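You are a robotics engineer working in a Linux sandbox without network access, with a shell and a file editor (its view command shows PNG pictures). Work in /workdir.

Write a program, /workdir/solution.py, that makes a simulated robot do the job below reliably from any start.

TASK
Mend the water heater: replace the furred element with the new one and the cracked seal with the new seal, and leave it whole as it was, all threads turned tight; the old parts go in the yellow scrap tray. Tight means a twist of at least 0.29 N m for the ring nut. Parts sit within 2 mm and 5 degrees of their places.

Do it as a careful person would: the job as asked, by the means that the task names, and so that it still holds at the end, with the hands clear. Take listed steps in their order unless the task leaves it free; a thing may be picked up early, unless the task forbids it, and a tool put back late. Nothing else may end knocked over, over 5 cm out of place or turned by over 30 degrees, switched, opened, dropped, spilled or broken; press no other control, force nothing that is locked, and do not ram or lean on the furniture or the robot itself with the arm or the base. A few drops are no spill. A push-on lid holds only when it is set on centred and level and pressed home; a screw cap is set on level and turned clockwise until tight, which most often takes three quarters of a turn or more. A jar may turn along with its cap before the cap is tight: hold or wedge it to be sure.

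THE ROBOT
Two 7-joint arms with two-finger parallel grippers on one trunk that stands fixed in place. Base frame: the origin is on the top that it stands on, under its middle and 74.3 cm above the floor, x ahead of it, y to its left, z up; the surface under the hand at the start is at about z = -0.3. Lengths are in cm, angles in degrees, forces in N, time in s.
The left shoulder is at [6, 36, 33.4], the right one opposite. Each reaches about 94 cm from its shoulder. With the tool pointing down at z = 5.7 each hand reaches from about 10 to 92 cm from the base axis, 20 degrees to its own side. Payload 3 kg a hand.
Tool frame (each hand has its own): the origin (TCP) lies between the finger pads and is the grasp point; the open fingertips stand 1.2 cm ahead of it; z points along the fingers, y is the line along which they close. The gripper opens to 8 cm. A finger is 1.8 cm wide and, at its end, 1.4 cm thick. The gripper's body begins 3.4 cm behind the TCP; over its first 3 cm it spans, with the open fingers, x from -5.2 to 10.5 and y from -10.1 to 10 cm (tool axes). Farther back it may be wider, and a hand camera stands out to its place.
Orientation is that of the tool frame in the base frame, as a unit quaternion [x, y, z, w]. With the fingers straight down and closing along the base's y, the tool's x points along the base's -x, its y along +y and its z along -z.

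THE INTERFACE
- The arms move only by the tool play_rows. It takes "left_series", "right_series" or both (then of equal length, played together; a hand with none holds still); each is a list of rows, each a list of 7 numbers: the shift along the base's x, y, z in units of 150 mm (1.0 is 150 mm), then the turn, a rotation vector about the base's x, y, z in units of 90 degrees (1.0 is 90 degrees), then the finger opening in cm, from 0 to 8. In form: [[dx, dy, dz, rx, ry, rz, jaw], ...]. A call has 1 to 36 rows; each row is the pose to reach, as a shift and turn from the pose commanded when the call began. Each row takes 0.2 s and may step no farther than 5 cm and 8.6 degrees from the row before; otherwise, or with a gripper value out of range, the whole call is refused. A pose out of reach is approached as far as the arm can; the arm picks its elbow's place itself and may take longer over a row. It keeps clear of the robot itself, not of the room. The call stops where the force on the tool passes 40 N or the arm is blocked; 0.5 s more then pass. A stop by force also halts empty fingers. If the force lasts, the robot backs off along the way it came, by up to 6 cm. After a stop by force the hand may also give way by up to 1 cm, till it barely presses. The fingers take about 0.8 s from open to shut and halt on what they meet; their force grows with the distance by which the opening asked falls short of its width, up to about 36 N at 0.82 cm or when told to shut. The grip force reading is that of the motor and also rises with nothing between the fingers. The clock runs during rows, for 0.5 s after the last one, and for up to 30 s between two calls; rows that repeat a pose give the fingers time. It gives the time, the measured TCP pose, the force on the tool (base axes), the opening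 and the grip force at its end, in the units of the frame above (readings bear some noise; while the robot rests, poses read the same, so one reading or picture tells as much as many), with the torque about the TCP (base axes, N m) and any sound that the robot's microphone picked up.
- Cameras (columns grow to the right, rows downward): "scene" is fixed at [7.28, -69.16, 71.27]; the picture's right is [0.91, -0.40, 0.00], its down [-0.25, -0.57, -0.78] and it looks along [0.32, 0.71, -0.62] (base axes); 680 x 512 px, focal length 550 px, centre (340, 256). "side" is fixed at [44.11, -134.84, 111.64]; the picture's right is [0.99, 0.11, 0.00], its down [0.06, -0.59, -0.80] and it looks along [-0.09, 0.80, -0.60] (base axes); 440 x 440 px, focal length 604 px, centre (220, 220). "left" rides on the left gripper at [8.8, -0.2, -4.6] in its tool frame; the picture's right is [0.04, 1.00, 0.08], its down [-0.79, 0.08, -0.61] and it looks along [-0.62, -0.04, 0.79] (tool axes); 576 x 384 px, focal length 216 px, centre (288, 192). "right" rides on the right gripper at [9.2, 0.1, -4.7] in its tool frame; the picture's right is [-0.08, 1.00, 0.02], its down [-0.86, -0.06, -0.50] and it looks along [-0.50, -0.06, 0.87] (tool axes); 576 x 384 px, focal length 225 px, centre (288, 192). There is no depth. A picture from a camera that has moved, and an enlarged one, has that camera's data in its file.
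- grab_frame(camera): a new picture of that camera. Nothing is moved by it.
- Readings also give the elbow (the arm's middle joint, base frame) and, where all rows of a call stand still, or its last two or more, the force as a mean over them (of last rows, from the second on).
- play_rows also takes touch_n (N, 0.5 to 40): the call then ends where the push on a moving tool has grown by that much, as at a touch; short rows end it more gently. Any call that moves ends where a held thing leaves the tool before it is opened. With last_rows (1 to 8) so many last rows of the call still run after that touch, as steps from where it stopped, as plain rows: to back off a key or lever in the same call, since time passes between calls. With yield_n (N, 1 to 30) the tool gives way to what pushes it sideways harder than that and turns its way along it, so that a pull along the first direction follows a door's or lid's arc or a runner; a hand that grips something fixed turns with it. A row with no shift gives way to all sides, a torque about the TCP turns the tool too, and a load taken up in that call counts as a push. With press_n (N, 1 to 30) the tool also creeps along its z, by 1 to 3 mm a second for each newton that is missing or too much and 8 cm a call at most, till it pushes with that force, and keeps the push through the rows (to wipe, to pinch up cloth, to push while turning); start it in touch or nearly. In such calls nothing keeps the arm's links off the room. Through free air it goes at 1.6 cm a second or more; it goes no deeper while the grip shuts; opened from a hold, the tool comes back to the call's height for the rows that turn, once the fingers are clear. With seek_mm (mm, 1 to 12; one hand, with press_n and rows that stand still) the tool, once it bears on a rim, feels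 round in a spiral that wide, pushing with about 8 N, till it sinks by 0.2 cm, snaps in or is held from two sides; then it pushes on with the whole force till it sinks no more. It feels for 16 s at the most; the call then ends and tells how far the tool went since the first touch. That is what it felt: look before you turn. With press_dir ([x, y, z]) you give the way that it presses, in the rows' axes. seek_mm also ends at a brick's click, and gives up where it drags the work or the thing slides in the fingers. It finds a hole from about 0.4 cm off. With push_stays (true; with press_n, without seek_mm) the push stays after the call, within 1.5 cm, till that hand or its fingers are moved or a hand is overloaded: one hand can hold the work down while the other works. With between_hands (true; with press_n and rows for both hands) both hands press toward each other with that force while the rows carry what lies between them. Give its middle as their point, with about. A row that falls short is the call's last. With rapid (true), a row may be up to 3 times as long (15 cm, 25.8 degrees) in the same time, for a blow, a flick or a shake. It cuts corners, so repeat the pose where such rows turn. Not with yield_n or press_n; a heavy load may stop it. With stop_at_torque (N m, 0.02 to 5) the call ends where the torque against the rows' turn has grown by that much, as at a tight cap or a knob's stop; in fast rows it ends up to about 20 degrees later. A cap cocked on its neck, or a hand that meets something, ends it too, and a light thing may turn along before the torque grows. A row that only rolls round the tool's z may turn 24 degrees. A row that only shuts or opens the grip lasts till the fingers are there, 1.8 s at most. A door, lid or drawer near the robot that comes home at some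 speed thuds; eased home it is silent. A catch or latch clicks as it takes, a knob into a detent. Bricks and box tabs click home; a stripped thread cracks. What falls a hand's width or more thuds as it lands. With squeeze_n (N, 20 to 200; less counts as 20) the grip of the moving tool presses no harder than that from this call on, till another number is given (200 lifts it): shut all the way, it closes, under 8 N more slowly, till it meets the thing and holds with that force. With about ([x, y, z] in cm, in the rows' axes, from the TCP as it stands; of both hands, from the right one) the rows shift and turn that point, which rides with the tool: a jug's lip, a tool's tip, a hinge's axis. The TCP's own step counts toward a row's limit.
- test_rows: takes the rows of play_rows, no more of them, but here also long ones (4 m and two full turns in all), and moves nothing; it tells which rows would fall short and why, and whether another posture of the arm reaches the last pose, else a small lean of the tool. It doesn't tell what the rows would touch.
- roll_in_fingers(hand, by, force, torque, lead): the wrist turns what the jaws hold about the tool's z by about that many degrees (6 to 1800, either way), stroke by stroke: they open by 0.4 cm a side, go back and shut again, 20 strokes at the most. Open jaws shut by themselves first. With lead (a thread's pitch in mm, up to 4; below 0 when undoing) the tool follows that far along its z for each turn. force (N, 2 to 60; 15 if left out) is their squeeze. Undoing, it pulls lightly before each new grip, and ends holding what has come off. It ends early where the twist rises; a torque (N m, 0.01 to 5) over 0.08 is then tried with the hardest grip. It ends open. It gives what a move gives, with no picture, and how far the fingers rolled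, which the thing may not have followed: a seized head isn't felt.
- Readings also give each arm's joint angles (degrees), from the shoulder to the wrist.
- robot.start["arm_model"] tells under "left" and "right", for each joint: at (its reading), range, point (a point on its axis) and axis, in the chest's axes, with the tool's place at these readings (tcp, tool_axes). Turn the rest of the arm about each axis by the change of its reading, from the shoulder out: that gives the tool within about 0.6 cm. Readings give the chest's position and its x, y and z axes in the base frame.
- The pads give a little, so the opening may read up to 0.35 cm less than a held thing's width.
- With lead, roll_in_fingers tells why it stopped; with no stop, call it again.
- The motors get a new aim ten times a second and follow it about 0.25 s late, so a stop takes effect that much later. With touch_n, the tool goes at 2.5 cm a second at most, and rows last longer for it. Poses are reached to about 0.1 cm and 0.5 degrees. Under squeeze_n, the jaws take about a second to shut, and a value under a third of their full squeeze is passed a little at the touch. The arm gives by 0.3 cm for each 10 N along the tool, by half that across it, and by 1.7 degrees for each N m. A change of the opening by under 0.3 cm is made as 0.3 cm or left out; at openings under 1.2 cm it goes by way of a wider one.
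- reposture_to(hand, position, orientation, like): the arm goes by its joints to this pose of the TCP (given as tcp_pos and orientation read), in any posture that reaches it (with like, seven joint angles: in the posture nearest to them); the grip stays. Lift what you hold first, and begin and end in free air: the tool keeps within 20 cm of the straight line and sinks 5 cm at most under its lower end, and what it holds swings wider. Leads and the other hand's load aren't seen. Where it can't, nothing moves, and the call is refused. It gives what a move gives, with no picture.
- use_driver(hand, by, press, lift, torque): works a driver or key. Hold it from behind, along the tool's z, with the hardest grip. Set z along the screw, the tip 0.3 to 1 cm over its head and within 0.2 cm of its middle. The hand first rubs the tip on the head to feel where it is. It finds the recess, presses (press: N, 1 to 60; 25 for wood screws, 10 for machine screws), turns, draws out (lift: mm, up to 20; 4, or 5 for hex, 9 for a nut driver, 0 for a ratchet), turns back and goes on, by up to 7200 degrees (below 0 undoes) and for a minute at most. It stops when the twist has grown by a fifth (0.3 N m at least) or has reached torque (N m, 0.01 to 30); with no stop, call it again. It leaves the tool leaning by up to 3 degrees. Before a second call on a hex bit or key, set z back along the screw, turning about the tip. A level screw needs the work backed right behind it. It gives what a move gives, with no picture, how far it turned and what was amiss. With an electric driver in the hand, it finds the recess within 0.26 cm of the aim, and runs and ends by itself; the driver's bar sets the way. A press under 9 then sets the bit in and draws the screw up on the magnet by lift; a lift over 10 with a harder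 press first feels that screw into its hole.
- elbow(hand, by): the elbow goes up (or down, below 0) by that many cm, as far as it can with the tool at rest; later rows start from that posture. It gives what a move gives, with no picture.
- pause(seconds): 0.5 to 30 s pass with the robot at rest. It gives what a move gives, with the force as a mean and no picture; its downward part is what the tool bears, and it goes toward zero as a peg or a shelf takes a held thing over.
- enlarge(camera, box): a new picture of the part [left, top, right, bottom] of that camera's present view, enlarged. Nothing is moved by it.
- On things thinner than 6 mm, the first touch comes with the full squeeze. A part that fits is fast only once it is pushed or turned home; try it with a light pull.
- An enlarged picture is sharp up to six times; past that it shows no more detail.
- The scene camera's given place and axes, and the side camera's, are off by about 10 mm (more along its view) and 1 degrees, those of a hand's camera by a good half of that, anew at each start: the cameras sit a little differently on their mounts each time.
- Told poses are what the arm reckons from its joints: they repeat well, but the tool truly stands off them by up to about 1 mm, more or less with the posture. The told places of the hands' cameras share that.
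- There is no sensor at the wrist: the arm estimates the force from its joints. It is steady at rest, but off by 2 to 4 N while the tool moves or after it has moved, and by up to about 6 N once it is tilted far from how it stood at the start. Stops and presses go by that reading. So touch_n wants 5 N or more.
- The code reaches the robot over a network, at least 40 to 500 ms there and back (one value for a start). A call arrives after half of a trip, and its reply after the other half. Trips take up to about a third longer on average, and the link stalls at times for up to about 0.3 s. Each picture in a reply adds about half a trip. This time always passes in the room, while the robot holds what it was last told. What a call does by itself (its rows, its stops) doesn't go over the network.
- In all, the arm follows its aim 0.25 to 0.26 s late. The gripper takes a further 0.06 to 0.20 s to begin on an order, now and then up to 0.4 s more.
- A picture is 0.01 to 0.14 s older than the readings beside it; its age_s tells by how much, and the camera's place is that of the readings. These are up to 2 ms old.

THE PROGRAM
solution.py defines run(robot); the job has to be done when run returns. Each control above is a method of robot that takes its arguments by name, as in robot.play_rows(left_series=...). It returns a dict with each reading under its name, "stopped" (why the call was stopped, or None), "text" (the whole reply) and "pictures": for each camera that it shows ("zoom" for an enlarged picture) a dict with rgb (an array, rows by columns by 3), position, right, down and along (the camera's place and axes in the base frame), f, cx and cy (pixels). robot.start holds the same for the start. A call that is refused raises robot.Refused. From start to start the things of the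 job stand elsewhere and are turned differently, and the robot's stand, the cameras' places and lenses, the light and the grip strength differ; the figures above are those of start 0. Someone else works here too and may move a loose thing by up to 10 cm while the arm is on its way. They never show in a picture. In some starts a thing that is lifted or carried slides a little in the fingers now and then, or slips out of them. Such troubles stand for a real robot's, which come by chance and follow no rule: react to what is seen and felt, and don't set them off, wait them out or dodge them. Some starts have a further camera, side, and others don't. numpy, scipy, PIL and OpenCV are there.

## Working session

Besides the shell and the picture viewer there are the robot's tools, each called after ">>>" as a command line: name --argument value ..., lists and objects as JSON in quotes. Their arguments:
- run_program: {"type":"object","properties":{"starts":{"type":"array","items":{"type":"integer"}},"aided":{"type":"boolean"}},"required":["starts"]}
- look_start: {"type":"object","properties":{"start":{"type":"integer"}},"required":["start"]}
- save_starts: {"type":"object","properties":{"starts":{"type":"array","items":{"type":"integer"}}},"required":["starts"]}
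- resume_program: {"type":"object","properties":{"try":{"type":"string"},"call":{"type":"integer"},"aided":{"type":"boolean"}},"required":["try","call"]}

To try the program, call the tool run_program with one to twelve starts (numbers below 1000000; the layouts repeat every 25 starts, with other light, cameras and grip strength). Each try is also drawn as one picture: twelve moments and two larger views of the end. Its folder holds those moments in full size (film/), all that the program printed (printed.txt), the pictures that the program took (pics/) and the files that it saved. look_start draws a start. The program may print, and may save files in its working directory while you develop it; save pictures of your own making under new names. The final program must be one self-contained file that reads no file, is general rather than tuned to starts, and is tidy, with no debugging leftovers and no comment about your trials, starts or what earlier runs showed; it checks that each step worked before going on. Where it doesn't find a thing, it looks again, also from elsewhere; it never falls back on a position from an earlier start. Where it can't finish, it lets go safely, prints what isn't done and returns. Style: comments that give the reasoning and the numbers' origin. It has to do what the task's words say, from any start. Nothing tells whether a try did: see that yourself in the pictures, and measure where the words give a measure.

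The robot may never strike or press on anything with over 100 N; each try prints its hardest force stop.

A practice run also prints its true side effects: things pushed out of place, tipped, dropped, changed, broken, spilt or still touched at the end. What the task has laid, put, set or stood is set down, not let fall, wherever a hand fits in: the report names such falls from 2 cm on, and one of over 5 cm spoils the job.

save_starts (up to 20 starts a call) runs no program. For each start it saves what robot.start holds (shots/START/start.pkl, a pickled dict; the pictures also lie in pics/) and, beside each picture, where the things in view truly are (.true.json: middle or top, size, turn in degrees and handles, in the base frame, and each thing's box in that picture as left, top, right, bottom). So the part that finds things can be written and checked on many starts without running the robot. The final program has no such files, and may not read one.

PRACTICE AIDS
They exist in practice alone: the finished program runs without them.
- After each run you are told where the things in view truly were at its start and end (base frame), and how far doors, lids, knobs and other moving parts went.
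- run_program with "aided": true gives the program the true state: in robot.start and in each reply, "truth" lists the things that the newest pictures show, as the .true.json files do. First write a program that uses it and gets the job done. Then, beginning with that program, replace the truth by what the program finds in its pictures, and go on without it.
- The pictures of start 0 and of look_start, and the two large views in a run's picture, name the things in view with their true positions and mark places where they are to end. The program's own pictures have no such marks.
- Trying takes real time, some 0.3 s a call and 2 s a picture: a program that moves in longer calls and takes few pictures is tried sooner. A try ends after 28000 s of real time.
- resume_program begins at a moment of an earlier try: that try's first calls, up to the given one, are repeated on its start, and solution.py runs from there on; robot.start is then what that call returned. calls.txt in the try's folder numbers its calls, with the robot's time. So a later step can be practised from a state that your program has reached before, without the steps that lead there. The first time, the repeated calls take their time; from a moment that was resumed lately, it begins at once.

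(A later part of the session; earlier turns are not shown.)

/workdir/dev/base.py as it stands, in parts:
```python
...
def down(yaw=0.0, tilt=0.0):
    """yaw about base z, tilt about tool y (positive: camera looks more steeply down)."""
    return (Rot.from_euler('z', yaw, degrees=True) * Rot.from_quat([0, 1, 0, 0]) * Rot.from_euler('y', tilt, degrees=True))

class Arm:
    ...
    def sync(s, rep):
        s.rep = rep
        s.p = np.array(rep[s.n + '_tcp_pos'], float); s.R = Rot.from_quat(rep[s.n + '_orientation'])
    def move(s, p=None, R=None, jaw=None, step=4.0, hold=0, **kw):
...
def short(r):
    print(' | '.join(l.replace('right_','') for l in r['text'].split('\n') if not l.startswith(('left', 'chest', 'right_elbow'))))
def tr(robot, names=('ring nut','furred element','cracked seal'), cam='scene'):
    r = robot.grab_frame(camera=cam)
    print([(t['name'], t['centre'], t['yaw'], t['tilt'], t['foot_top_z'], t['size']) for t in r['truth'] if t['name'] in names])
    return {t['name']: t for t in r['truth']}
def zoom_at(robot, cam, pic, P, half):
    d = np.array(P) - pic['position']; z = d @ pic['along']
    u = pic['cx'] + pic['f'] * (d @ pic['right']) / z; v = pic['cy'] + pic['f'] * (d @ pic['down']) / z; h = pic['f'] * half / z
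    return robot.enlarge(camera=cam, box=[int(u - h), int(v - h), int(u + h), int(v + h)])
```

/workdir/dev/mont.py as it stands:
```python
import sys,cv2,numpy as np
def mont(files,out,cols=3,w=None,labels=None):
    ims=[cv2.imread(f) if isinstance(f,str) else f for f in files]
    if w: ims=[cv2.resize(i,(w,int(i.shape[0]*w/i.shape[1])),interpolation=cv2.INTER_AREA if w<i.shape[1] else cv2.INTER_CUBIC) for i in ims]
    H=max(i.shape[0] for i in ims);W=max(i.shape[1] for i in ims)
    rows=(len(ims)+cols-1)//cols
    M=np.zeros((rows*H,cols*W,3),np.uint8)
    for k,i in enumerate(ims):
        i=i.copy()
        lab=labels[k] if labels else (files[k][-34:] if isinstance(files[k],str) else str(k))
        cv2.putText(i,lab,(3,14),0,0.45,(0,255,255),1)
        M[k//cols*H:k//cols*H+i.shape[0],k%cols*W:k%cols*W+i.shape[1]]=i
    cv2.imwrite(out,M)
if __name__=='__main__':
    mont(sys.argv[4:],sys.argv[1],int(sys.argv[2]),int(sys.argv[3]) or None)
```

View /tmp/m.png

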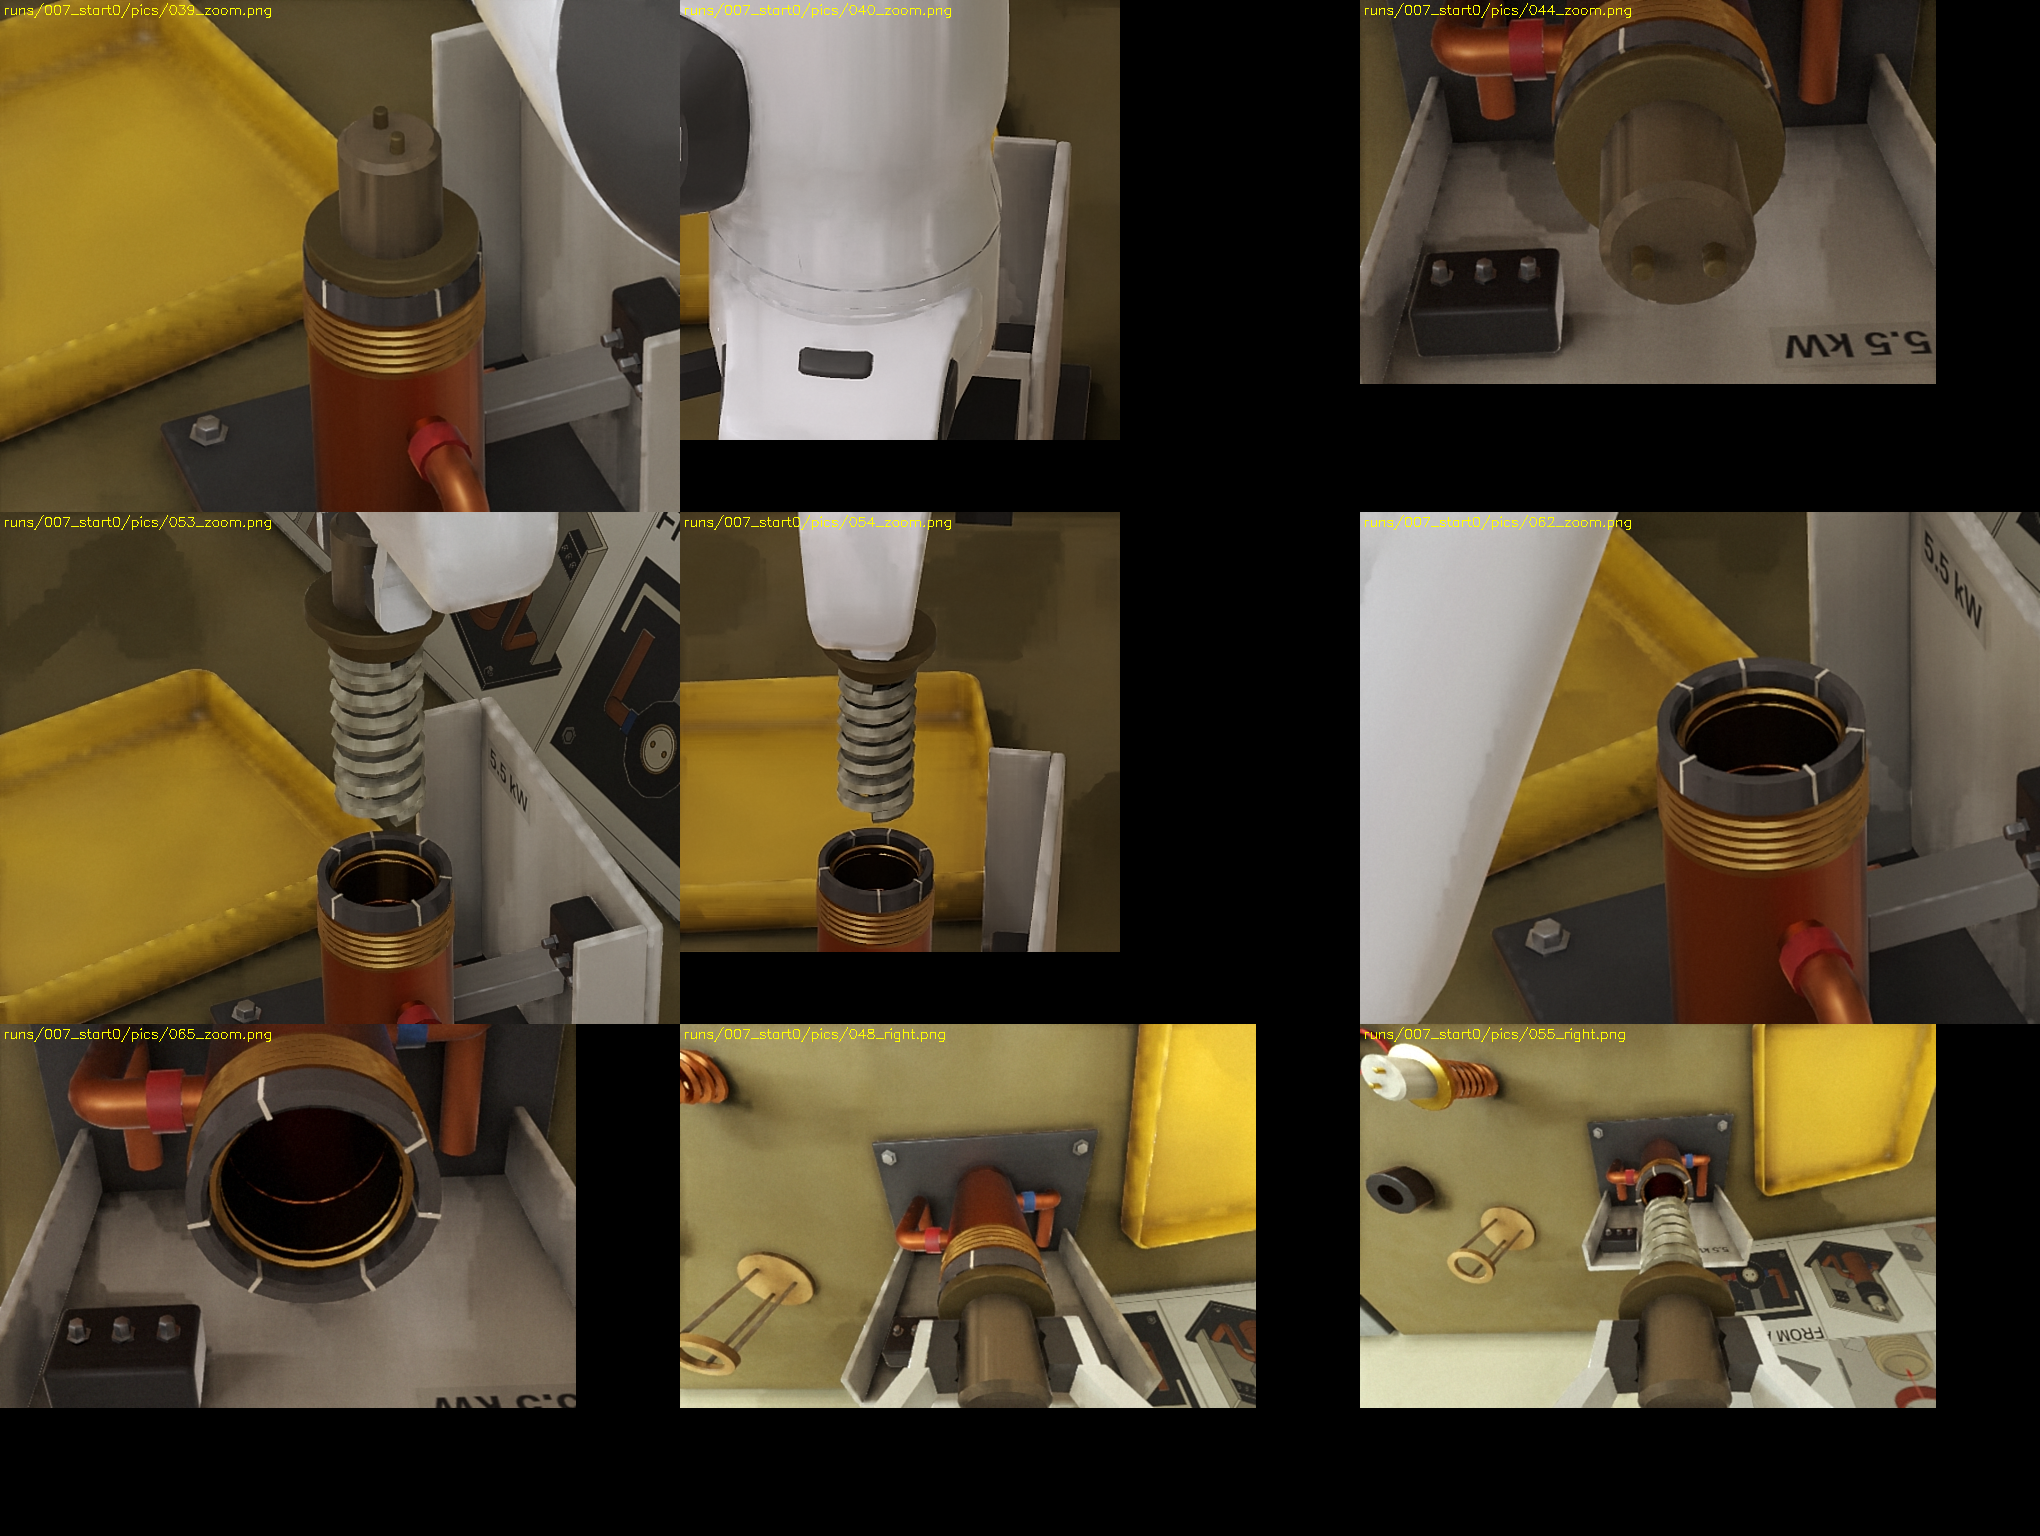

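```bash
cd /workdir && tail -3 runs/007_start0/calls.txt; cat dev/base.py > solution.py; cat >> solution.py <<'E'
def run(robot):
    a = Arm(robot, 'right'); a.jaw = 8
    sc = robot.grab_frame(camera='scene')['pictures']['scene']
    r = robot.elbow(hand='right', by=20); short(r); a.sync(r)
    a.move([34.1, 2.6, 12.55], down(0), step=1, hold=2, jaw=6)
    p = robot.grab_frame(camera='right')['pictures']['right']
    zoom_at(robot, 'right', p, [34.1, 2.6, 11.9], 3)
    for j in (5.1, 4.8, 4.5, 4.2):
        a.move(jaw=j, hold=2)
    a.move(jaw=0, squeeze_n=20)
    zoom_at(robot, 'right', p, [34.1, 2.6, 11.9], 3)
    for k in range(4):
        a.move(a.p + [0, 0, .2], step=.1, hold=2)
    a.move(a.p + [0, 0, 3], step=.5, hold=2)
    tr(robot)
    a.move(R=down(70))
    zoom_at(robot, 'scene', sc, [34.1, 2.6, 13.5], 6)
    a.move(R=down(0))
    a.move([26, 24, 22])
    a.move([24, 24, 16])
    b = Arm(robot, 'left')
    r = robot.test_rows(right_series=[[0, -3.4, -1.0, 0, 0, 0, 0]]); print(r)
    r = robot.test_rows(right_series=[[0.3, 1.0, -1.0, 0, 0, 0, 0]]); print(r['text'])
    r = robot.test_rows(right_series=[[0.3, 1.4, -1.0, 0, 0, 0, 0]]); print(r['text'])
E
```

```text
50 190.8 s grab_frame
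51 191.0 s enlarge
52 191.2 s grab_frame
```

>>> resume_program --try "007_start0" --call 52 --aided true

```text
start 0: the program crashed; ended at 195 s after 5 calls; force stops 0; side effects: the hand isn't clear of wj ht old seal; picture: runs/008_start0/film.png
truly, at the start (base frame, cm): new seal middle [21.3, -27.7, 0.1], turned -154.0 degrees; new element middle [24.3, -16.7, 5.7], turned 133.0 degrees; ring nut middle [34.1, 2.6, 11.6], turned -91.0 degrees; furred element middle [34.1, 2.6, 10.1], turned -91.0 degrees; yellow scrap tray top [28.9, 22.1, 0.1], turned -80.0 degrees; leaflet middle [57.1, 29.4, 13.2], turned -84.0 degrees; element stand middle [44.1, -21.7, 4.2], turned -4.0 degrees
truly, at the end (base frame, cm): new seal middle [21.3, -27.7, 0.1], turned -154.0 degrees; new element middle [24.3, -16.7, 5.7], turned 133.0 degrees; ring nut middle [36.0, -33.0, 1.3], turned -90.0 degrees; furred element middle [30.0, 19.0, 6.0], turned -91.0 degrees; cracked seal middle [34.1, 2.6, 11.6], turned -91.0 degrees; yellow scrap tray top [28.9, 22.1, 0.1], turned -80.0 degrees; yellow scrap tray middle [28.9, 22.1, 1.1], turned -80.0 degrees; element stand middle [44.1, -21.7, 4.2], turned -4.0 degrees; leaflet middle [57.1, 29.4, 13.2], turned -84.0 degrees
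time: 192.5 | tcp_pos: [34.11, 2.62, 19.95] | orientation: [0.004, 1.0, -0.001, -0.001] | force: [0.8, -0.8, 0.7] | ft_torque: [0.0, 0.1, -0.07] | finger_gap: 7.99 | finger_force: 0.1 | joint angles: [-20.3, -0.3, 74.2, 140.5, 0.6, 39.8, 53.9] | right hand out of reach, approached as far as the arm can: row 1
move right [34.1   2.6  12.55] -> [34.11  2.61 12.61] F [1.3, -0.6, 0.1] T [-0.13, 0.17, 0.04] gap 5.98 0.1 stop None t 195.1 q [ -5  19  56 140 -30  33  75]
Traceback (most recent call last):
  File "solution.py", line 43, in run
    zoom_at(robot, 'right', p, [34.1, 2.6, 11.9], 3)
    ~~~~~~~^^^^^^^^^^^^^^^^^^^^^^^^^^^^^^^^^^^^^^^^^
  File "solution.py", line 36, in zoom_at
    return robot.enlarge(camera=cam, box=[int(u - h), int(v - h), int(u + h), int(v + h)])
           ~~~~~~~~~~~~~^^^^^^^^^^^^^^^^^^^^^^^^^^^^^^^^^^^^^^^^^^^^^^^^^^^^^^^^^^^^^^^^^^
Refused: 387 is not a number from 0 to 384
```

```bash
cd /workdir && d=$(ls -d runs/* | tail -1); head -14 $d/printed.txt; python3 dev/mont.py /tmp/m.png 3 0 $d/pics/*zoom.png
```

```text
time: 192.5 | tcp_pos: [34.11, 2.62, 19.95] | orientation: [0.004, 1.0, -0.001, -0.001] | force: [0.8, -0.8, 0.7] | ft_torque: [0.0, 0.1, -0.07] | finger_gap: 7.99 | finger_force: 0.1 | joint angles: [-20.3, -0.3, 74.2, 140.5, 0.6, 39.8, 53.9] | right hand out of reach, approached as far as the arm can: row 1
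move right [34.1   2.6  12.55] -> [34.11  2.61 12.61] F [1.3, -0.6, 0.1] T [-0.13, 0.17, 0.04] gap 5.98 0.1 stop None t 195.1 q [ -5  19  56 140 -30  33  75]
Traceback (most recent call last):
  File "solution.py", line 43, in run
    zoom_at(robot, 'right', p, [34.1, 2.6, 11.9], 3)
    ~~~~~~~^^^^^^^^^^^^^^^^^^^^^^^^^^^^^^^^^^^^^^^^^
  File "solution.py", line 36, in zoom_at
    return robot.enlarge(camera=cam, box=[int(u - h), int(v - h), int(u + h), int(v + h)])
           ~~~~~~~~~~~~~^^^^^^^^^^^^^^^^^^^^^^^^^^^^^^^^^^^^^^^^^^^^^^^^^^^^^^^^^^^^^^^^^^
Traceback (most recent call last):
  File "/workdir/dev/mont.py", line 15, in <module>
    mont(sys.argv[4:],sys.argv[1],int(sys.argv[2]),int(sys.argv[3]) or None)
    ~~~~^^^^^^^^^^^^^^^^^^^^^^^^^^^^^^^^^^^^^^^^^^^^^^^^^^^^^^^^^^^^^^^^^^^^
  File "/workdir/dev/mont.py", line 5, in mont
    H=max(i.shape[0] for i in ims);W=max(i.shape[1] for i in ims)
  File "/workdir/dev/mont.py", line 5, in <genexpr>
    H=max(i.shape[0] for i in ims);W=max(i.shape[1] for i in ims)
          ^^^^^^^
AttributeError: 'NoneType' object has no attribute 'shape'
```

View /tmp/m.png

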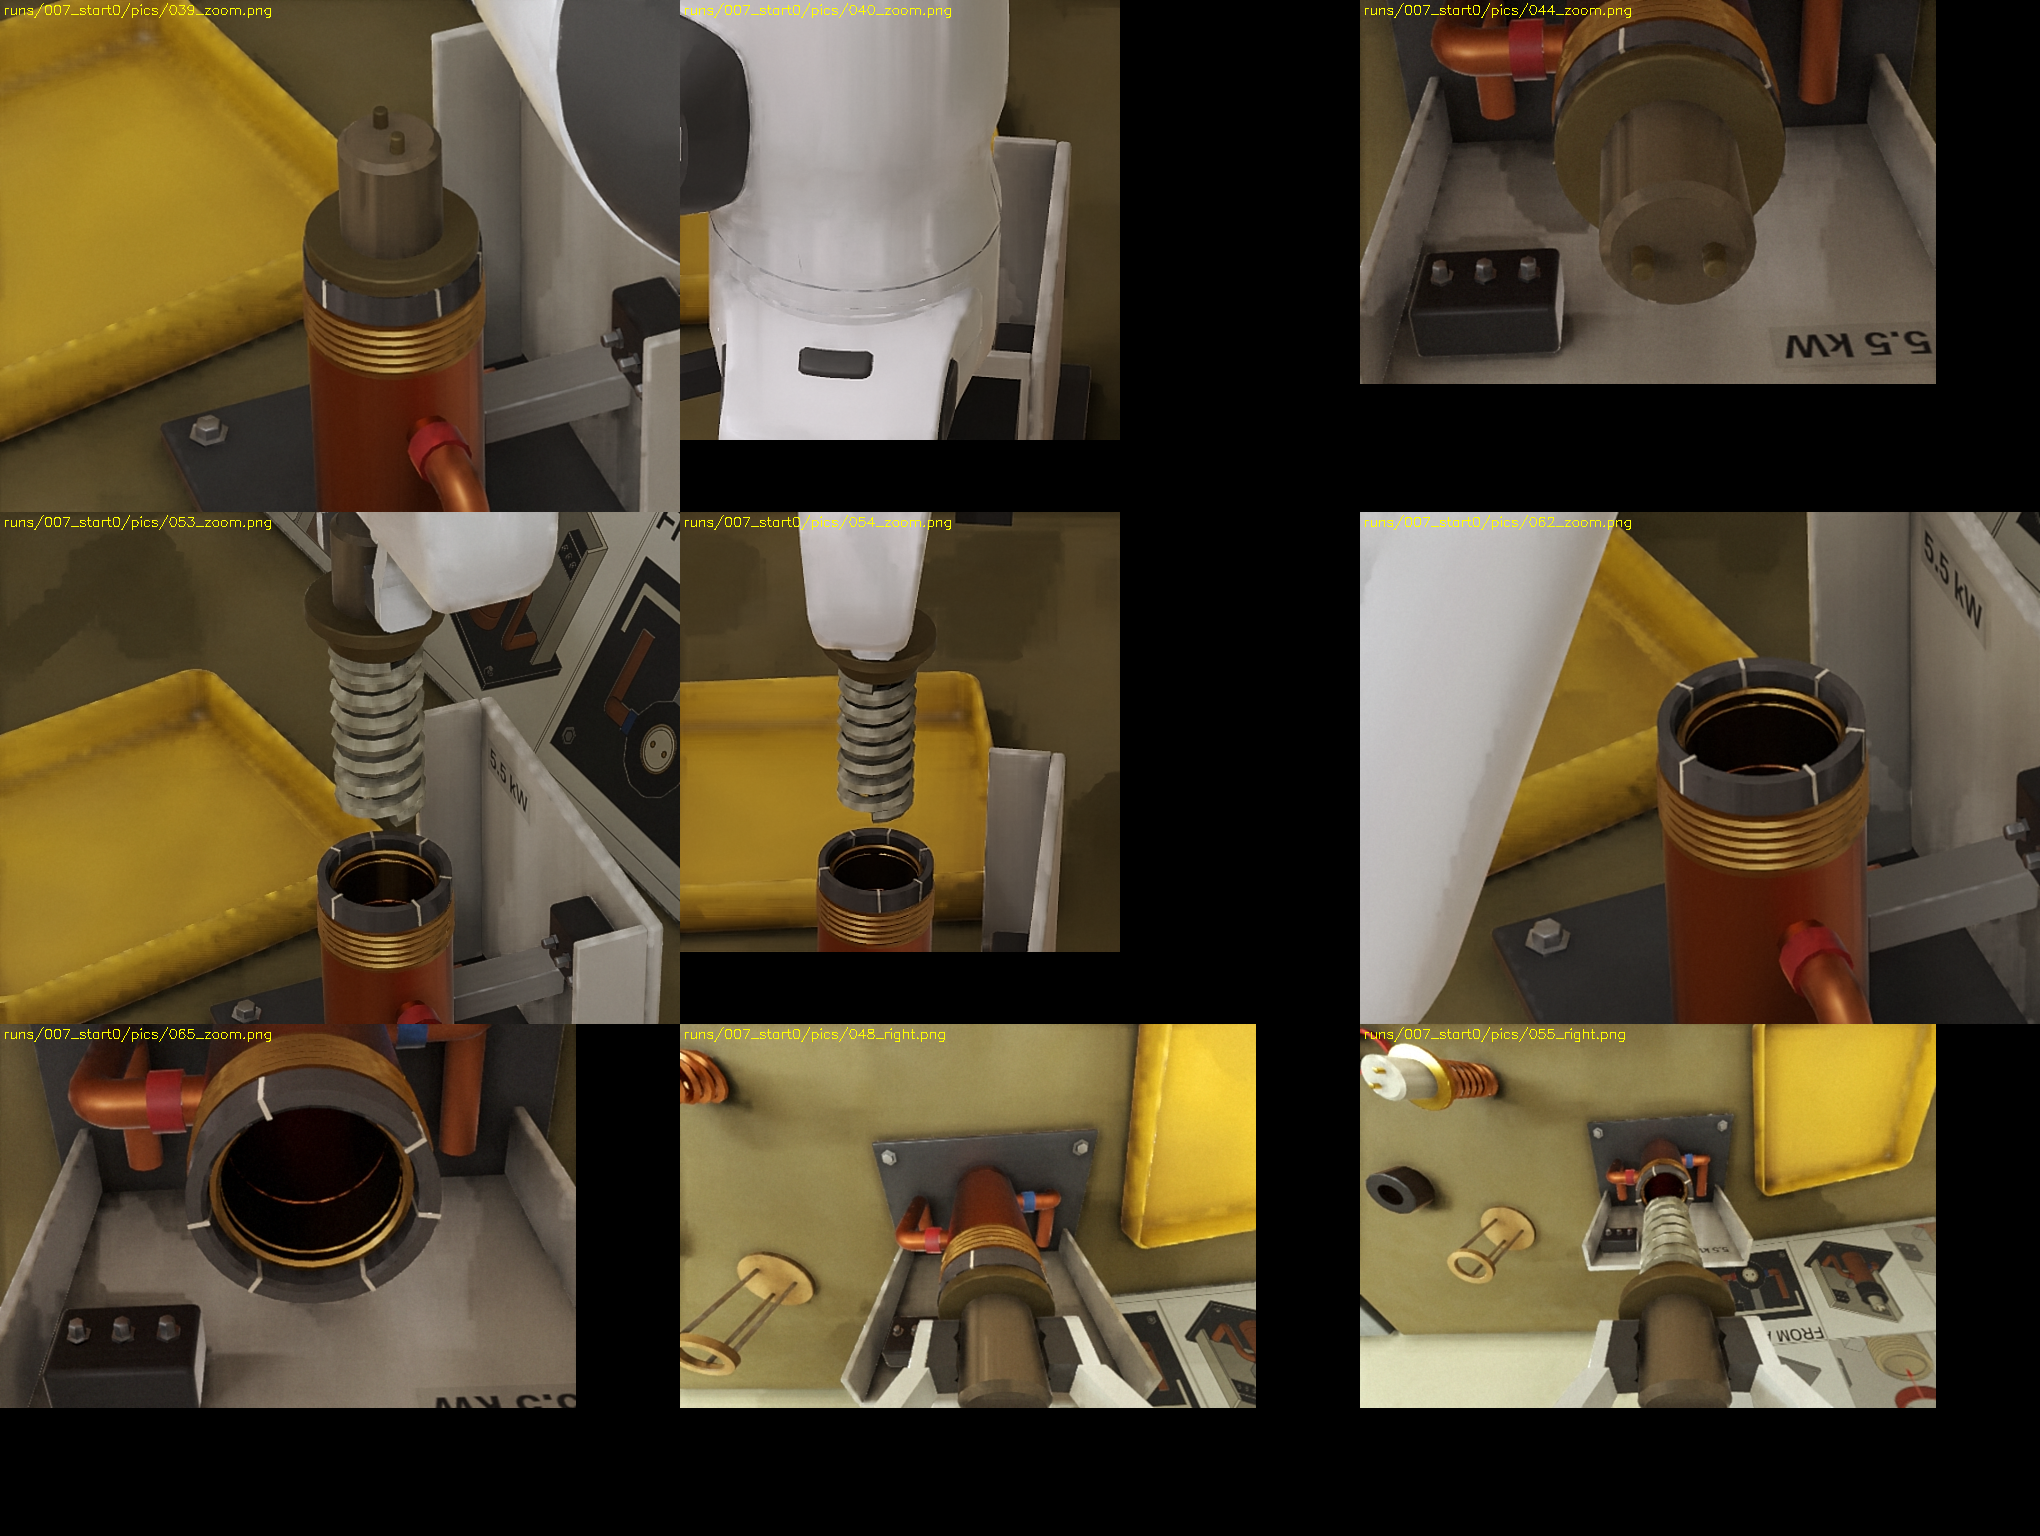

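```bash
cd /workdir && python3 - <<'E'
for f in ('dev/base.py','solution.py'):
    s=open(f).read()
    s=s.replace("    return robot.enlarge(camera=cam, box=[int(u - h), int(v - h), int(u + h), int(v + h)])","    H, W = pic['rgb'].shape[:2]\n    return robot.enlarge(camera=cam, box=[int(max(0, u - h)), int(max(0, v - h)), int(min(W, u + h)), int(min(H, v + h))])")
    open(f,'w').write(s)
E
```

```text
(no output)
```

>>> resume_program --try "007_start0" --call 52 --aided true

```text
start 0: the program ran to its end; ended at 219 s after 25 calls; force stops 0; side effects: none; picture: runs/009_start0/film.png
truly, at the start (base frame, cm): new seal middle [21.3, -27.7, 0.1], turned -154.0 degrees; new element middle [24.3, -16.7, 5.7], turned 133.0 degrees; ring nut middle [34.1, 2.6, 11.6], turned -91.0 degrees; furred element middle [34.1, 2.6, 10.1], turned -91.0 degrees; yellow scrap tray top [28.9, 22.1, 0.1], turned -80.0 degrees; leaflet middle [57.1, 29.4, 13.2], turned -84.0 degrees; element stand middle [44.1, -21.7, 4.2], turned -4.0 degrees
truly, at the end (base frame, cm): new seal middle [21.3, -27.7, 0.1], turned -154.0 degrees; new element middle [24.3, -16.7, 5.7], turned 133.0 degrees; ring nut middle [36.0, -33.0, 1.3], turned -90.0 degrees; furred element middle [30.0, 19.0, 6.0], turned -91.0 degrees; cracked seal middle [34.1, 2.6, 11.7], turned -91.0 degrees; yellow scrap tray top [28.9, 22.1, 0.1], turned -80.0 degrees; yellow scrap tray middle [28.9, 22.1, 1.1], turned -80.0 degrees; leaflet middle [57.1, 29.4, 13.2], turned -84.0 degrees
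 -6  18  57 141 -28  33  74]
move right [34.11  2.6  16.  ] -> [34.1   2.56 14.64] F [0.4, -0.7, -0.7] T [0.0, 0.09, -0.1] gap 3.24 0.1 stop stopped in row 3 (right hand): the held thing left the tool; the commanded pose is now the measured one t 209.6 q [-10  15  62 141 -24  34  71]
[('ring nut', [36.0, -33.0, 1.3], -90.0, 0, [-0.3, 2.9], [5.9, 5.9, 3.2]), ('furred element', [30.0, 19.0, 6.0], -91.0, 0, [0.1, 12.0], [4.7, 4.7, 12.0]), ('cracked seal', [34.1, 2.6, 11.7], -91.0, 0, [11.2, 12.2], [4.8, 4.8, 0.9])]
move right [34.1   2.56 14.64] -> [34.09  2.56 14.67] F [1.2, 0.4, 0.0] T [-0.19, 0.14, -0.13] gap 0.0 0.7 stop None t 212.2 q [-21  24  72 140 -38  39  11]
move right [34.09  2.56 14.67] -> [34.08  2.54 14.62] F [0.6, 0.0, 0.3] T [-0.16, 0.16, 0.0] gap 0.0 0.9 stop None t 215.1 q [ -9  15  61 141 -22  34  70]
move right [26. 24. 22.] -> [26.01 23.95 21.95] F [0.7, -1.9, 0.8] T [0.15, 0.09, -0.13] gap 0.0 0.9 stop None t 217.1 q [ 25  32  52 105 -30  58  90]
move right [24. 24. 16.] -> [24.02 24.07 16.08] F [1.5, -1.1, 1.3] T [-0.01, 0.14, -0.14] gap 0.0 0.6 stop None t 218.2 q [ 29  37  49 108 -35  52  96]
{'stopped': None, 'text': 'every row is in reach', 'every row is in reach': '', 'truth': [{'name': 'new seal', 'centre': [21.3, -27.7, 0.1], 'size': [4.8, 4.8, 0.9], 'yaw': -154.0, 'tilt': 0, 'foot_top_z': [-0.3, 0.6]}, {'name': 'new element', 'centre': [24.3, -16.7, 5.7], 'size': [4.7, 4.7, 12.0], 'yaw': 133.0, 'tilt': 0, 'foot_top_z': [-0.3, 11.6]}, {'name': 'ring nut', 'centre': [36.0, -33.0, 1.3], 'size': [5.9, 5.9, 3.2], 'yaw': -90.0, 'tilt': 0, 'foot_top_z': [-0.3, 2.9]}, {'name': 'furred element', 'centre': [30.0, 19.0, 6.0], 'size': [4.7, 4.7, 12.0], 'yaw': -91.0, 'tilt': 0, 'foot_top_z': [0.1, 12.0]}, {'name': 'cracked seal', 'centre': [34.1, 2.6, 11.7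], 'size': [4.8, 4.8, 0.9], 'yaw': -91.0, 'tilt': 0, 'foot_top_z': [11.2, 12.2]}, {'name': 'yellow scrap tray', 'centre': [28.9, 22.1, 1.1], 'size': [16.9, 19.0, 2.9], 'yaw': -80.0, 'tilt': 0, 'foot_top_z': [-0.3, 2.6]}, {'name': 'leaflet', 'centre': [57.1, 29.4, 13.2], 'size': [42.7, 19.6, 27.0], 'yaw': -84.0, 'tilt': 0, 'foot_top_z': [-0.3, 26.7]}], 'pictures': {}}
right hand would fall short: row 1 (row 1: the arm would meet the robot's body; short by 11.1 cm and 0.0 degrees; another posture of the arm reaches the last pose)
right hand would fall short: row 1 (row 1: the arm would meet the robot's body; short by 15.0 cm and 0.0 degrees; no clear posture reaches the last pose from here)
```

```bash
cd /workdir && d=$(ls -d runs/* | tail -1); sed -n 3,11p $d/printed.txt; python3 dev/mont.py /tmp/m.png 3 0 $d/pics/*zoom.png
```

```text
move right [34.12  2.58 12.59] -> [34.12  2.58 12.6 ] F [1.0, -0.5, 0.3] T [-0.14, 0.17, 0.06] gap 5.08 0.2 stop None t 196.9 q [ -6  19  56 140 -30  33  75]
move right [34.12  2.58 12.6 ] -> [34.12  2.59 12.6 ] F [1.1, 0.0, 0.4] T [-0.14, 0.16, 0.06] gap 4.79 0.6 stop None t 198.1 q [ -6  19  56 140 -30  33  75]
move right [34.12  2.59 12.6 ] -> [34.12  2.59 12.6 ] F [1.0, -0.4, 0.5] T [-0.13, 0.16, 0.07] gap 4.54 2.0 stop None t 199.6 q [ -6  19  56 140 -30  33  75]
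move right [34.12  2.59 12.6 ] -> [34.12  2.59 12.6 ] F [0.9, -0.7, 0.7] T [-0.13, 0.18, 0.06] gap 4.43 9.0 stop None t 201.0 q [ -6  19  56 140 -30  33  75]
move right [34.12  2.59 12.6 ] -> [34.12  2.59 12.6 ] F [1.1, -0.8, 0.4] T [-0.12, 0.14, 0.01] gap 4.39 22.8 stop None t 202.0 q [ -6  19  56 140 -30  33  75]
move right [34.12  2.59 12.8 ] -> [34.12  2.59 12.62] F [2.3, 1.6, -6.1] T [-0.3, 0.14, 0.04] gap 4.25 17.7 stop None t 203.7 q [ -6  19  56 140 -30  33  75]
move right [34.12  2.59 12.82] -> [34.1   2.6  12.75] F [1.7, 0.9, -7.6] T [0.16, 0.15, 0.06] gap 4.25 18.4 stop None t 205.8 q [ -6  18  57 140 -29  33  74]
move right [34.1   2.6  12.95] -> [34.11  2.58 12.81] F [2.6, 3.1, -12.5] T [0.01, 0.17, 0.14] gap 4.25 17.4 stop None t 207.2 q [ -6  18  57 140 -29  33  74]
move right [34.11  2.58 13.01] -> [34.11  2.6  13.  ] F [3.6, 2.3, -15.6] T [0.06, 0.12, 0.1] gap 4.25 17.4 stop None t 208.6 q [ -6  18  57 141 -28  33  74]
```

View /tmp/m.png

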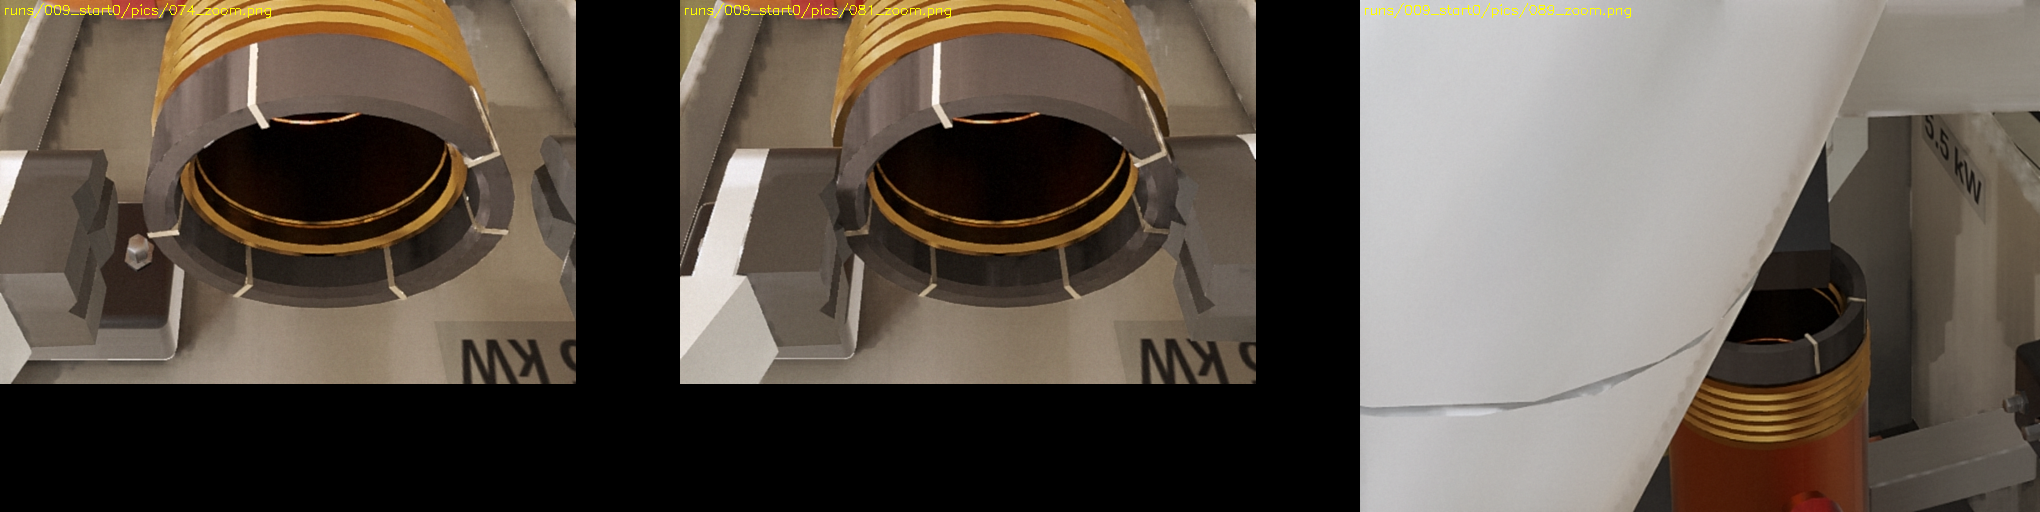

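```bash
cd /workdir && cat dev/base.py > solution.py; cat >> solution.py <<'E'
def run(robot):
    a = Arm(robot, 'right'); a.jaw = 8
    sc = robot.grab_frame(camera='scene')['pictures']['scene']
    r = robot.reposture_to(hand='right', position=[34.1,2.6,25], orientation=[0,1,0,0], like=[54,0,0,135,0,45,54]); short(r); a.sync(r)
    a.move([34.1, 2.6, 12.55], down(0), step=1, hold=2, jaw=6)
    p = robot.grab_frame(camera='right')['pictures']['right']
    a.move(jaw=4.5, hold=2)
    for k in range(3):
        a.move(a.p + [0, 0, .3], step=.1, hold=2)
    a.move(a.p + [0, 0, 2], step=.5, hold=2)
    tr(robot, ['cracked seal'])
    p = robot.grab_frame(camera='right')['pictures']['right']
    zoom_at(robot, 'right', p, [34.1, 2.6, 13], 4)
    a.move(R=down(70))
    zoom_at(robot, 'scene', sc, [34.1, 2.6, 13.5], 6)
    a.move(R=down(0))
E
```

```text
(no output)
```

>>> resume_program --try "007_start0" --call 52 --aided true

```text
start 0: the program ran to its end; ended at 213 s after 15 calls; force stops 0; side effects: none; picture: runs/010_start0/film.png
truly, at the start (base frame, cm): new seal middle [21.3, -27.7, 0.1], turned -154.0 degrees; new element middle [24.3, -16.7, 5.7], turned 133.0 degrees; ring nut middle [34.1, 2.6, 11.6], turned -91.0 degrees; furred element middle [34.1, 2.6, 10.1], turned -91.0 degrees; yellow scrap tray top [28.9, 22.1, 0.1], turned -80.0 degrees; leaflet middle [57.1, 29.4, 13.2], turned -84.0 degrees; element stand middle [44.1, -21.7, 4.2], turned -4.0 degrees
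truly, at the end (base frame, cm): new seal middle [21.3, -27.7, 0.1], turned -154.0 degrees; new element middle [24.3, -16.7, 5.7], turned 133.0 degrees; ring nut middle [36.0, -33.0, 1.3], turned -90.0 degrees; furred element middle [30.0, 19.0, 6.0], turned -91.0 degrees; cracked seal middle [34.1, 2.6, 11.6], turned -91.0 degrees; yellow scrap tray top [28.9, 22.1, 0.1], turned -80.0 degrees; yellow scrap tray middle [28.9, 22.1, 1.1], turned -80.0 degrees; leaflet middle [57.1, 29.4, 13.2], turned -84.0 degrees; element stand middle [44.1, -21.7, 4.2], turned -4.0 degrees
time: 194.4 | tcp_pos: [34.08, 2.6, 24.99] | orientation: [0.0, 1.0, -0.001, 0.002] | force: [1.6, 0.0, -0.9] | ft_torque: [-0.07, 0.15, -0.01] | finger_gap: 7.99 | finger_force: 0.1 | joint angles: [50.0, -5.7, 4.0, 138.3, 0.2, 47.3, 53.8]
move right [34.1   2.6  12.55] -> [34.13  2.62 12.56] F [0.6, -0.8, 0.9] T [-0.06, 0.08, -0.08] gap 5.98 0.2 stop None t 198.1 q [ 49  10   4 142  -1  28  55]
move right [34.13  2.62 12.56] -> [34.12  2.61 12.57] F [0.4, -1.3, 1.2] T [-0.11, 0.05, -0.08] gap 4.57 2.9 stop None t 199.7 q [ 49  10   4 142  -1  28  55]
move right [34.12  2.61 12.87] -> [34.11  2.6  12.81] F [0.3, 0.0, -1.1] T [-0.08, 0.09, -0.11] gap 4.5 0.7 stop None t 201.6 q [ 49   9   5 142  -1  29  54]
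move right [34.11  2.6  13.11] -> [34.11  2.59 13.09] F [0.6, 0.2, -1.6] T [-0.1, 0.1, -0.15] gap 4.54 1.4 stop None t 203.4 q [ 49   9   5 142  -1  29  54]
move right [34.11  2.59 13.39] -> [34.12  2.6  13.46] F [0.4, 0.1, -0.9] T [-0.07, 0.01, -0.2] gap 4.5 0.1 stop None t 205.2 q [ 49   8   5 142  -1  30  54]
move right [34.12  2.6  15.46] -> [34.05  2.59 15.48] F [1.3, -0.3, -1.0] T [-0.18, 0.14, -0.05] gap 4.5 0.2 stop None t 207.1 q [ 49   6   5 142   0  33  54]
[('cracked seal', [34.1, 2.6, 11.6], -91.0, 0, [11.2, 12.1], [4.8, 4.8, 0.9])]
move right [34.05  2.59 15.48] -> [34.09  2.59 15.45] F [1.1, -0.1, 0.9] T [-0.16, 0.11, 0.0] gap 4.5 0.1 stop None t 210.1 q [ 44   6  10 142  -2  32 -15]
move right [34.09  2.59 15.45] -> [34.06  2.58 15.49] F [0.6, -1.0, 0.3] T [-0.03, 0.1, 0.02] gap 4.5 0.2 stop None t 212.8 q [ 47   6   7 142  -1  32  55]
```

```bash
cd /workdir && d=$(ls -d runs/* | tail -1); python3 dev/mont.py /tmp/m.png 3 0 $d/pics/*zoom.png
```

```text
(no output)
```

```bash
cd /workdir && cat dev/base.py > solution.py; cat >> solution.py <<'E'
def run(robot):
    a = Arm(robot, 'right'); a.jaw = 8
    sc = robot.grab_frame(camera='scene')['pictures']['scene']
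    sd = robot.grab_frame(camera='side')['pictures']['side']
    r = robot.reposture_to(hand='right', position=[34.1,4.75,25], orientation=[0,1,0,0], like=[54,0,0,135,0,45,54]); a.sync(r)
    a.move([34.1, 4.75, 15], down(0), step=2, hold=2, jaw=1.8)
    a.move([34.1, 4.75, 12.83], down(0), step=.5, hold=2)
    p = robot.grab_frame(camera='right')['pictures']['right']
    zoom_at(robot, 'right', p, [34.1, 3.6, 12], 4)
    a.move(jaw=0, hold=2)
    zoom_at(robot, 'right', p, [34.1, 3.6, 12], 4)
    for k in range(5):
        a.move(a.p + [0, 0, .25], step=.1, hold=2)
        tr(robot, ['cracked seal'])
    a.move(a.p + [0, 0, 2], step=.5, hold=2)
    tr(robot, ['cracked seal'])
    p = robot.grab_frame(camera='right')['pictures']['right']
    zoom_at(robot, 'right', p, [34.1, 2.6, 13], 4)
E
```

```text
(no output)
```

>>> resume_program --try "007_start0" --call 52 --aided true

```text
start 0: the program ran to its end; ended at 213 s after 23 calls; force stops 0; side effects: wj ht old seal is still touched; picture: runs/011_start0/film.png
truly, at the start (base frame, cm): new seal middle [21.3, -27.7, 0.1], turned -154.0 degrees; new element middle [24.3, -16.7, 5.7], turned 133.0 degrees; ring nut middle [34.1, 2.6, 11.6], turned -91.0 degrees; furred element middle [34.1, 2.6, 10.1], turned -91.0 degrees; yellow scrap tray top [28.9, 22.1, 0.1], turned -80.0 degrees; leaflet middle [57.1, 29.4, 13.2], turned -84.0 degrees; element stand middle [44.1, -21.7, 4.2], turned -4.0 degrees
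truly, at the end (base frame, cm): new seal middle [21.3, -27.7, 0.1], turned -154.0 degrees; new element middle [24.3, -16.7, 5.7], turned 133.0 degrees; ring nut middle [36.0, -33.0, 1.3], turned -90.0 degrees; furred element middle [30.0, 19.0, 6.0], turned -91.0 degrees; cracked seal middle [34.1, 2.7, 14.8], turned -91.0 degrees; yellow scrap tray top [28.9, 22.1, 0.1], turned -80.0 degrees; yellow scrap tray middle [28.9, 22.1, 1.1], turned -80.0 degrees; leaflet middle [57.1, 29.4, 13.2], turned -84.0 degrees; element stand middle [44.1, -21.7, 4.2], turned -4.0 degrees
move right [34.1   4.75 15.  ] -> [34.08  4.76 15.01] F [0.2, -0.2, 1.0] T [-0.09, 0.08, -0.07] gap 1.76 0.2 stop None t 196.7 q [ 51   9   4 138  -1  33  56]
move right [34.1   4.75 12.83] -> [34.1   4.77 12.87] F [0.9, -0.4, 0.7] T [-0.12, 0.16, 0.0] gap 1.76 0.1 stop None t 198.7 q [ 51  12   4 138  -2  30  56]
move right [34.1   4.77 12.87] -> [34.1   4.74 12.86] F [1.8, -1.3, 0.8] T [-0.19, 0.2, 0.0] gap 0.43 36.6 stop None t 200.8 q [ 51  12   4 138  -2  30  56]
move right [34.1   4.74 13.11] -> [34.11  4.75 13.02] F [1.0, -0.6, -1.5] T [-0.05, 0.19, -0.09] gap 0.43 36.0 stop None t 202.6 q [ 51  11   4 139  -1  30  56]
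[('cracked seal', [34.1, 2.6, 11.8], -91.0, 0, [11.3, 12.2], [4.8, 4.8, 0.9])]
move right [34.11  4.75 13.27] -> [34.12  4.76 13.35] F [0.9, -0.5, -0.7] T [-0.08, 0.08, -0.12] gap 0.43 36.0 stop None t 204.4 q [ 51  11   4 138  -1  31  56]
[('cracked seal', [34.1, 2.6, 12.1], -91.0, 0, [11.6, 12.5], [4.8, 4.8, 0.9])]
move right [34.12  4.76 13.6 ] -> [34.11  4.74 13.54] F [0.0, -0.5, -1.7] T [-0.1, -0.02, -0.16] gap 0.43 35.7 stop None t 206.3 q [ 51  11   4 138  -1  31  56]
[('cracked seal', [34.1, 2.6, 12.3], -91.0, 0, [11.8, 12.7], [4.8, 4.8, 0.9])]
move right [34.11  4.74 13.79] -> [34.12  4.74 13.82] F [0.6, -1.2, -1.3] T [-0.06, 0.04, -0.24] gap 0.43 35.8 stop None t 208.2 q [ 51  10   4 138  -1  31  56]
[('cracked seal', [34.1, 2.6, 12.5], -91.0, 0, [12.1, 13.0], [4.8, 4.8, 0.9])]
move right [34.12  4.74 14.07] -> [34.1   4.72 14.07] F [0.3, -0.8, -1.0] T [-0.1, 0.09, -0.15] gap 0.43 36.0 stop None t 210.0 q [ 51  10   4 138  -1  32  56]
[('cracked seal', [34.1, 2.6, 12.8], -91.0, 0, [12.3, 13.3], [4.8, 4.8, 0.9])]
move right [34.1   4.72 16.07] -> [34.1   4.79 16.08] F [0.3, -0.2, -0.8] T [-0.15, 0.17, -0.1] gap 0.43 36.5 stop None t 212.0 q [ 51   7   4 138  -1  35  56]
[('cracked seal', [34.1, 2.7, 14.8], -91.0, 0, [14.3, 15.3], [4.8, 4.8, 0.9])]
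```

```bash
cd /workdir && d=$(ls -d runs/* | tail -1); head -5 $d/printed.txt; python3 dev/mont.py /tmp/m.png 3 0 $d/pics/*zoom.png
```

```text
move right [34.1   4.75 15.  ] -> [34.08  4.76 15.01] F [0.2, -0.2, 1.0] T [-0.09, 0.08, -0.07] gap 1.76 0.2 stop None t 196.7 q [ 51   9   4 138  -1  33  56]
move right [34.1   4.75 12.83] -> [34.1   4.77 12.87] F [0.9, -0.4, 0.7] T [-0.12, 0.16, 0.0] gap 1.76 0.1 stop None t 198.7 q [ 51  12   4 138  -2  30  56]
move right [34.1   4.77 12.87] -> [34.1   4.74 12.86] F [1.8, -1.3, 0.8] T [-0.19, 0.2, 0.0] gap 0.43 36.6 stop None t 200.8 q [ 51  12   4 138  -2  30  56]
move right [34.1   4.74 13.11] -> [34.11  4.75 13.02] F [1.0, -0.6, -1.5] T [-0.05, 0.19, -0.09] gap 0.43 36.0 stop None t 202.6 q [ 51  11   4 139  -1  30  56]
[('cracked seal', [34.1, 2.6, 11.8], -91.0, 0, [11.3, 12.2], [4.8, 4.8, 0.9])]
```

View /tmp/m.png

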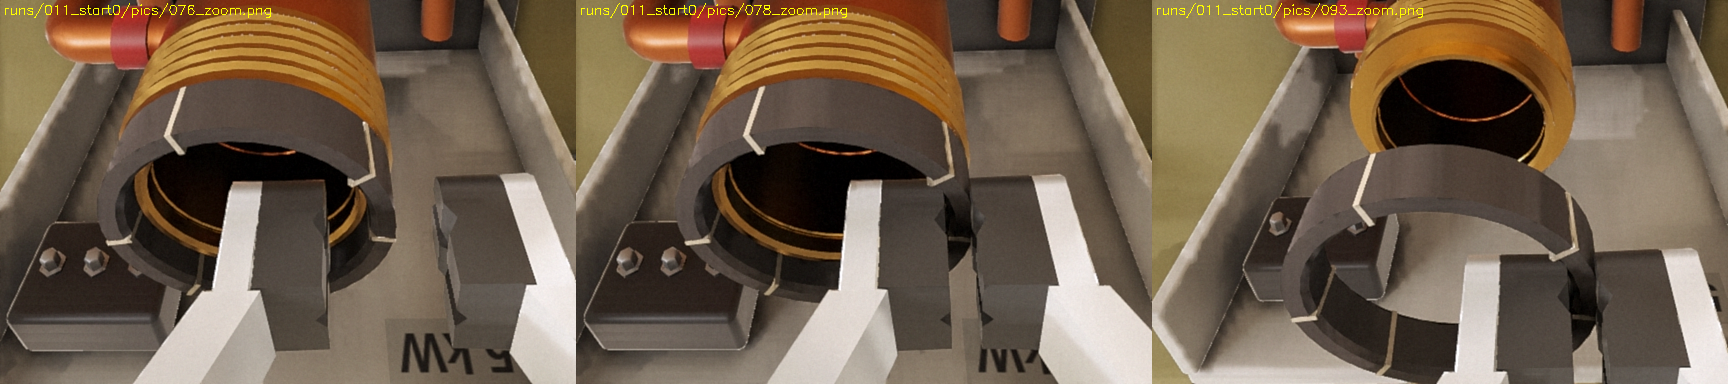

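```bash
cd /workdir && tail -2 runs/011_start0/calls.txt
```

```text
74 212.3 s grab_frame
75 212.8 s enlarge
```

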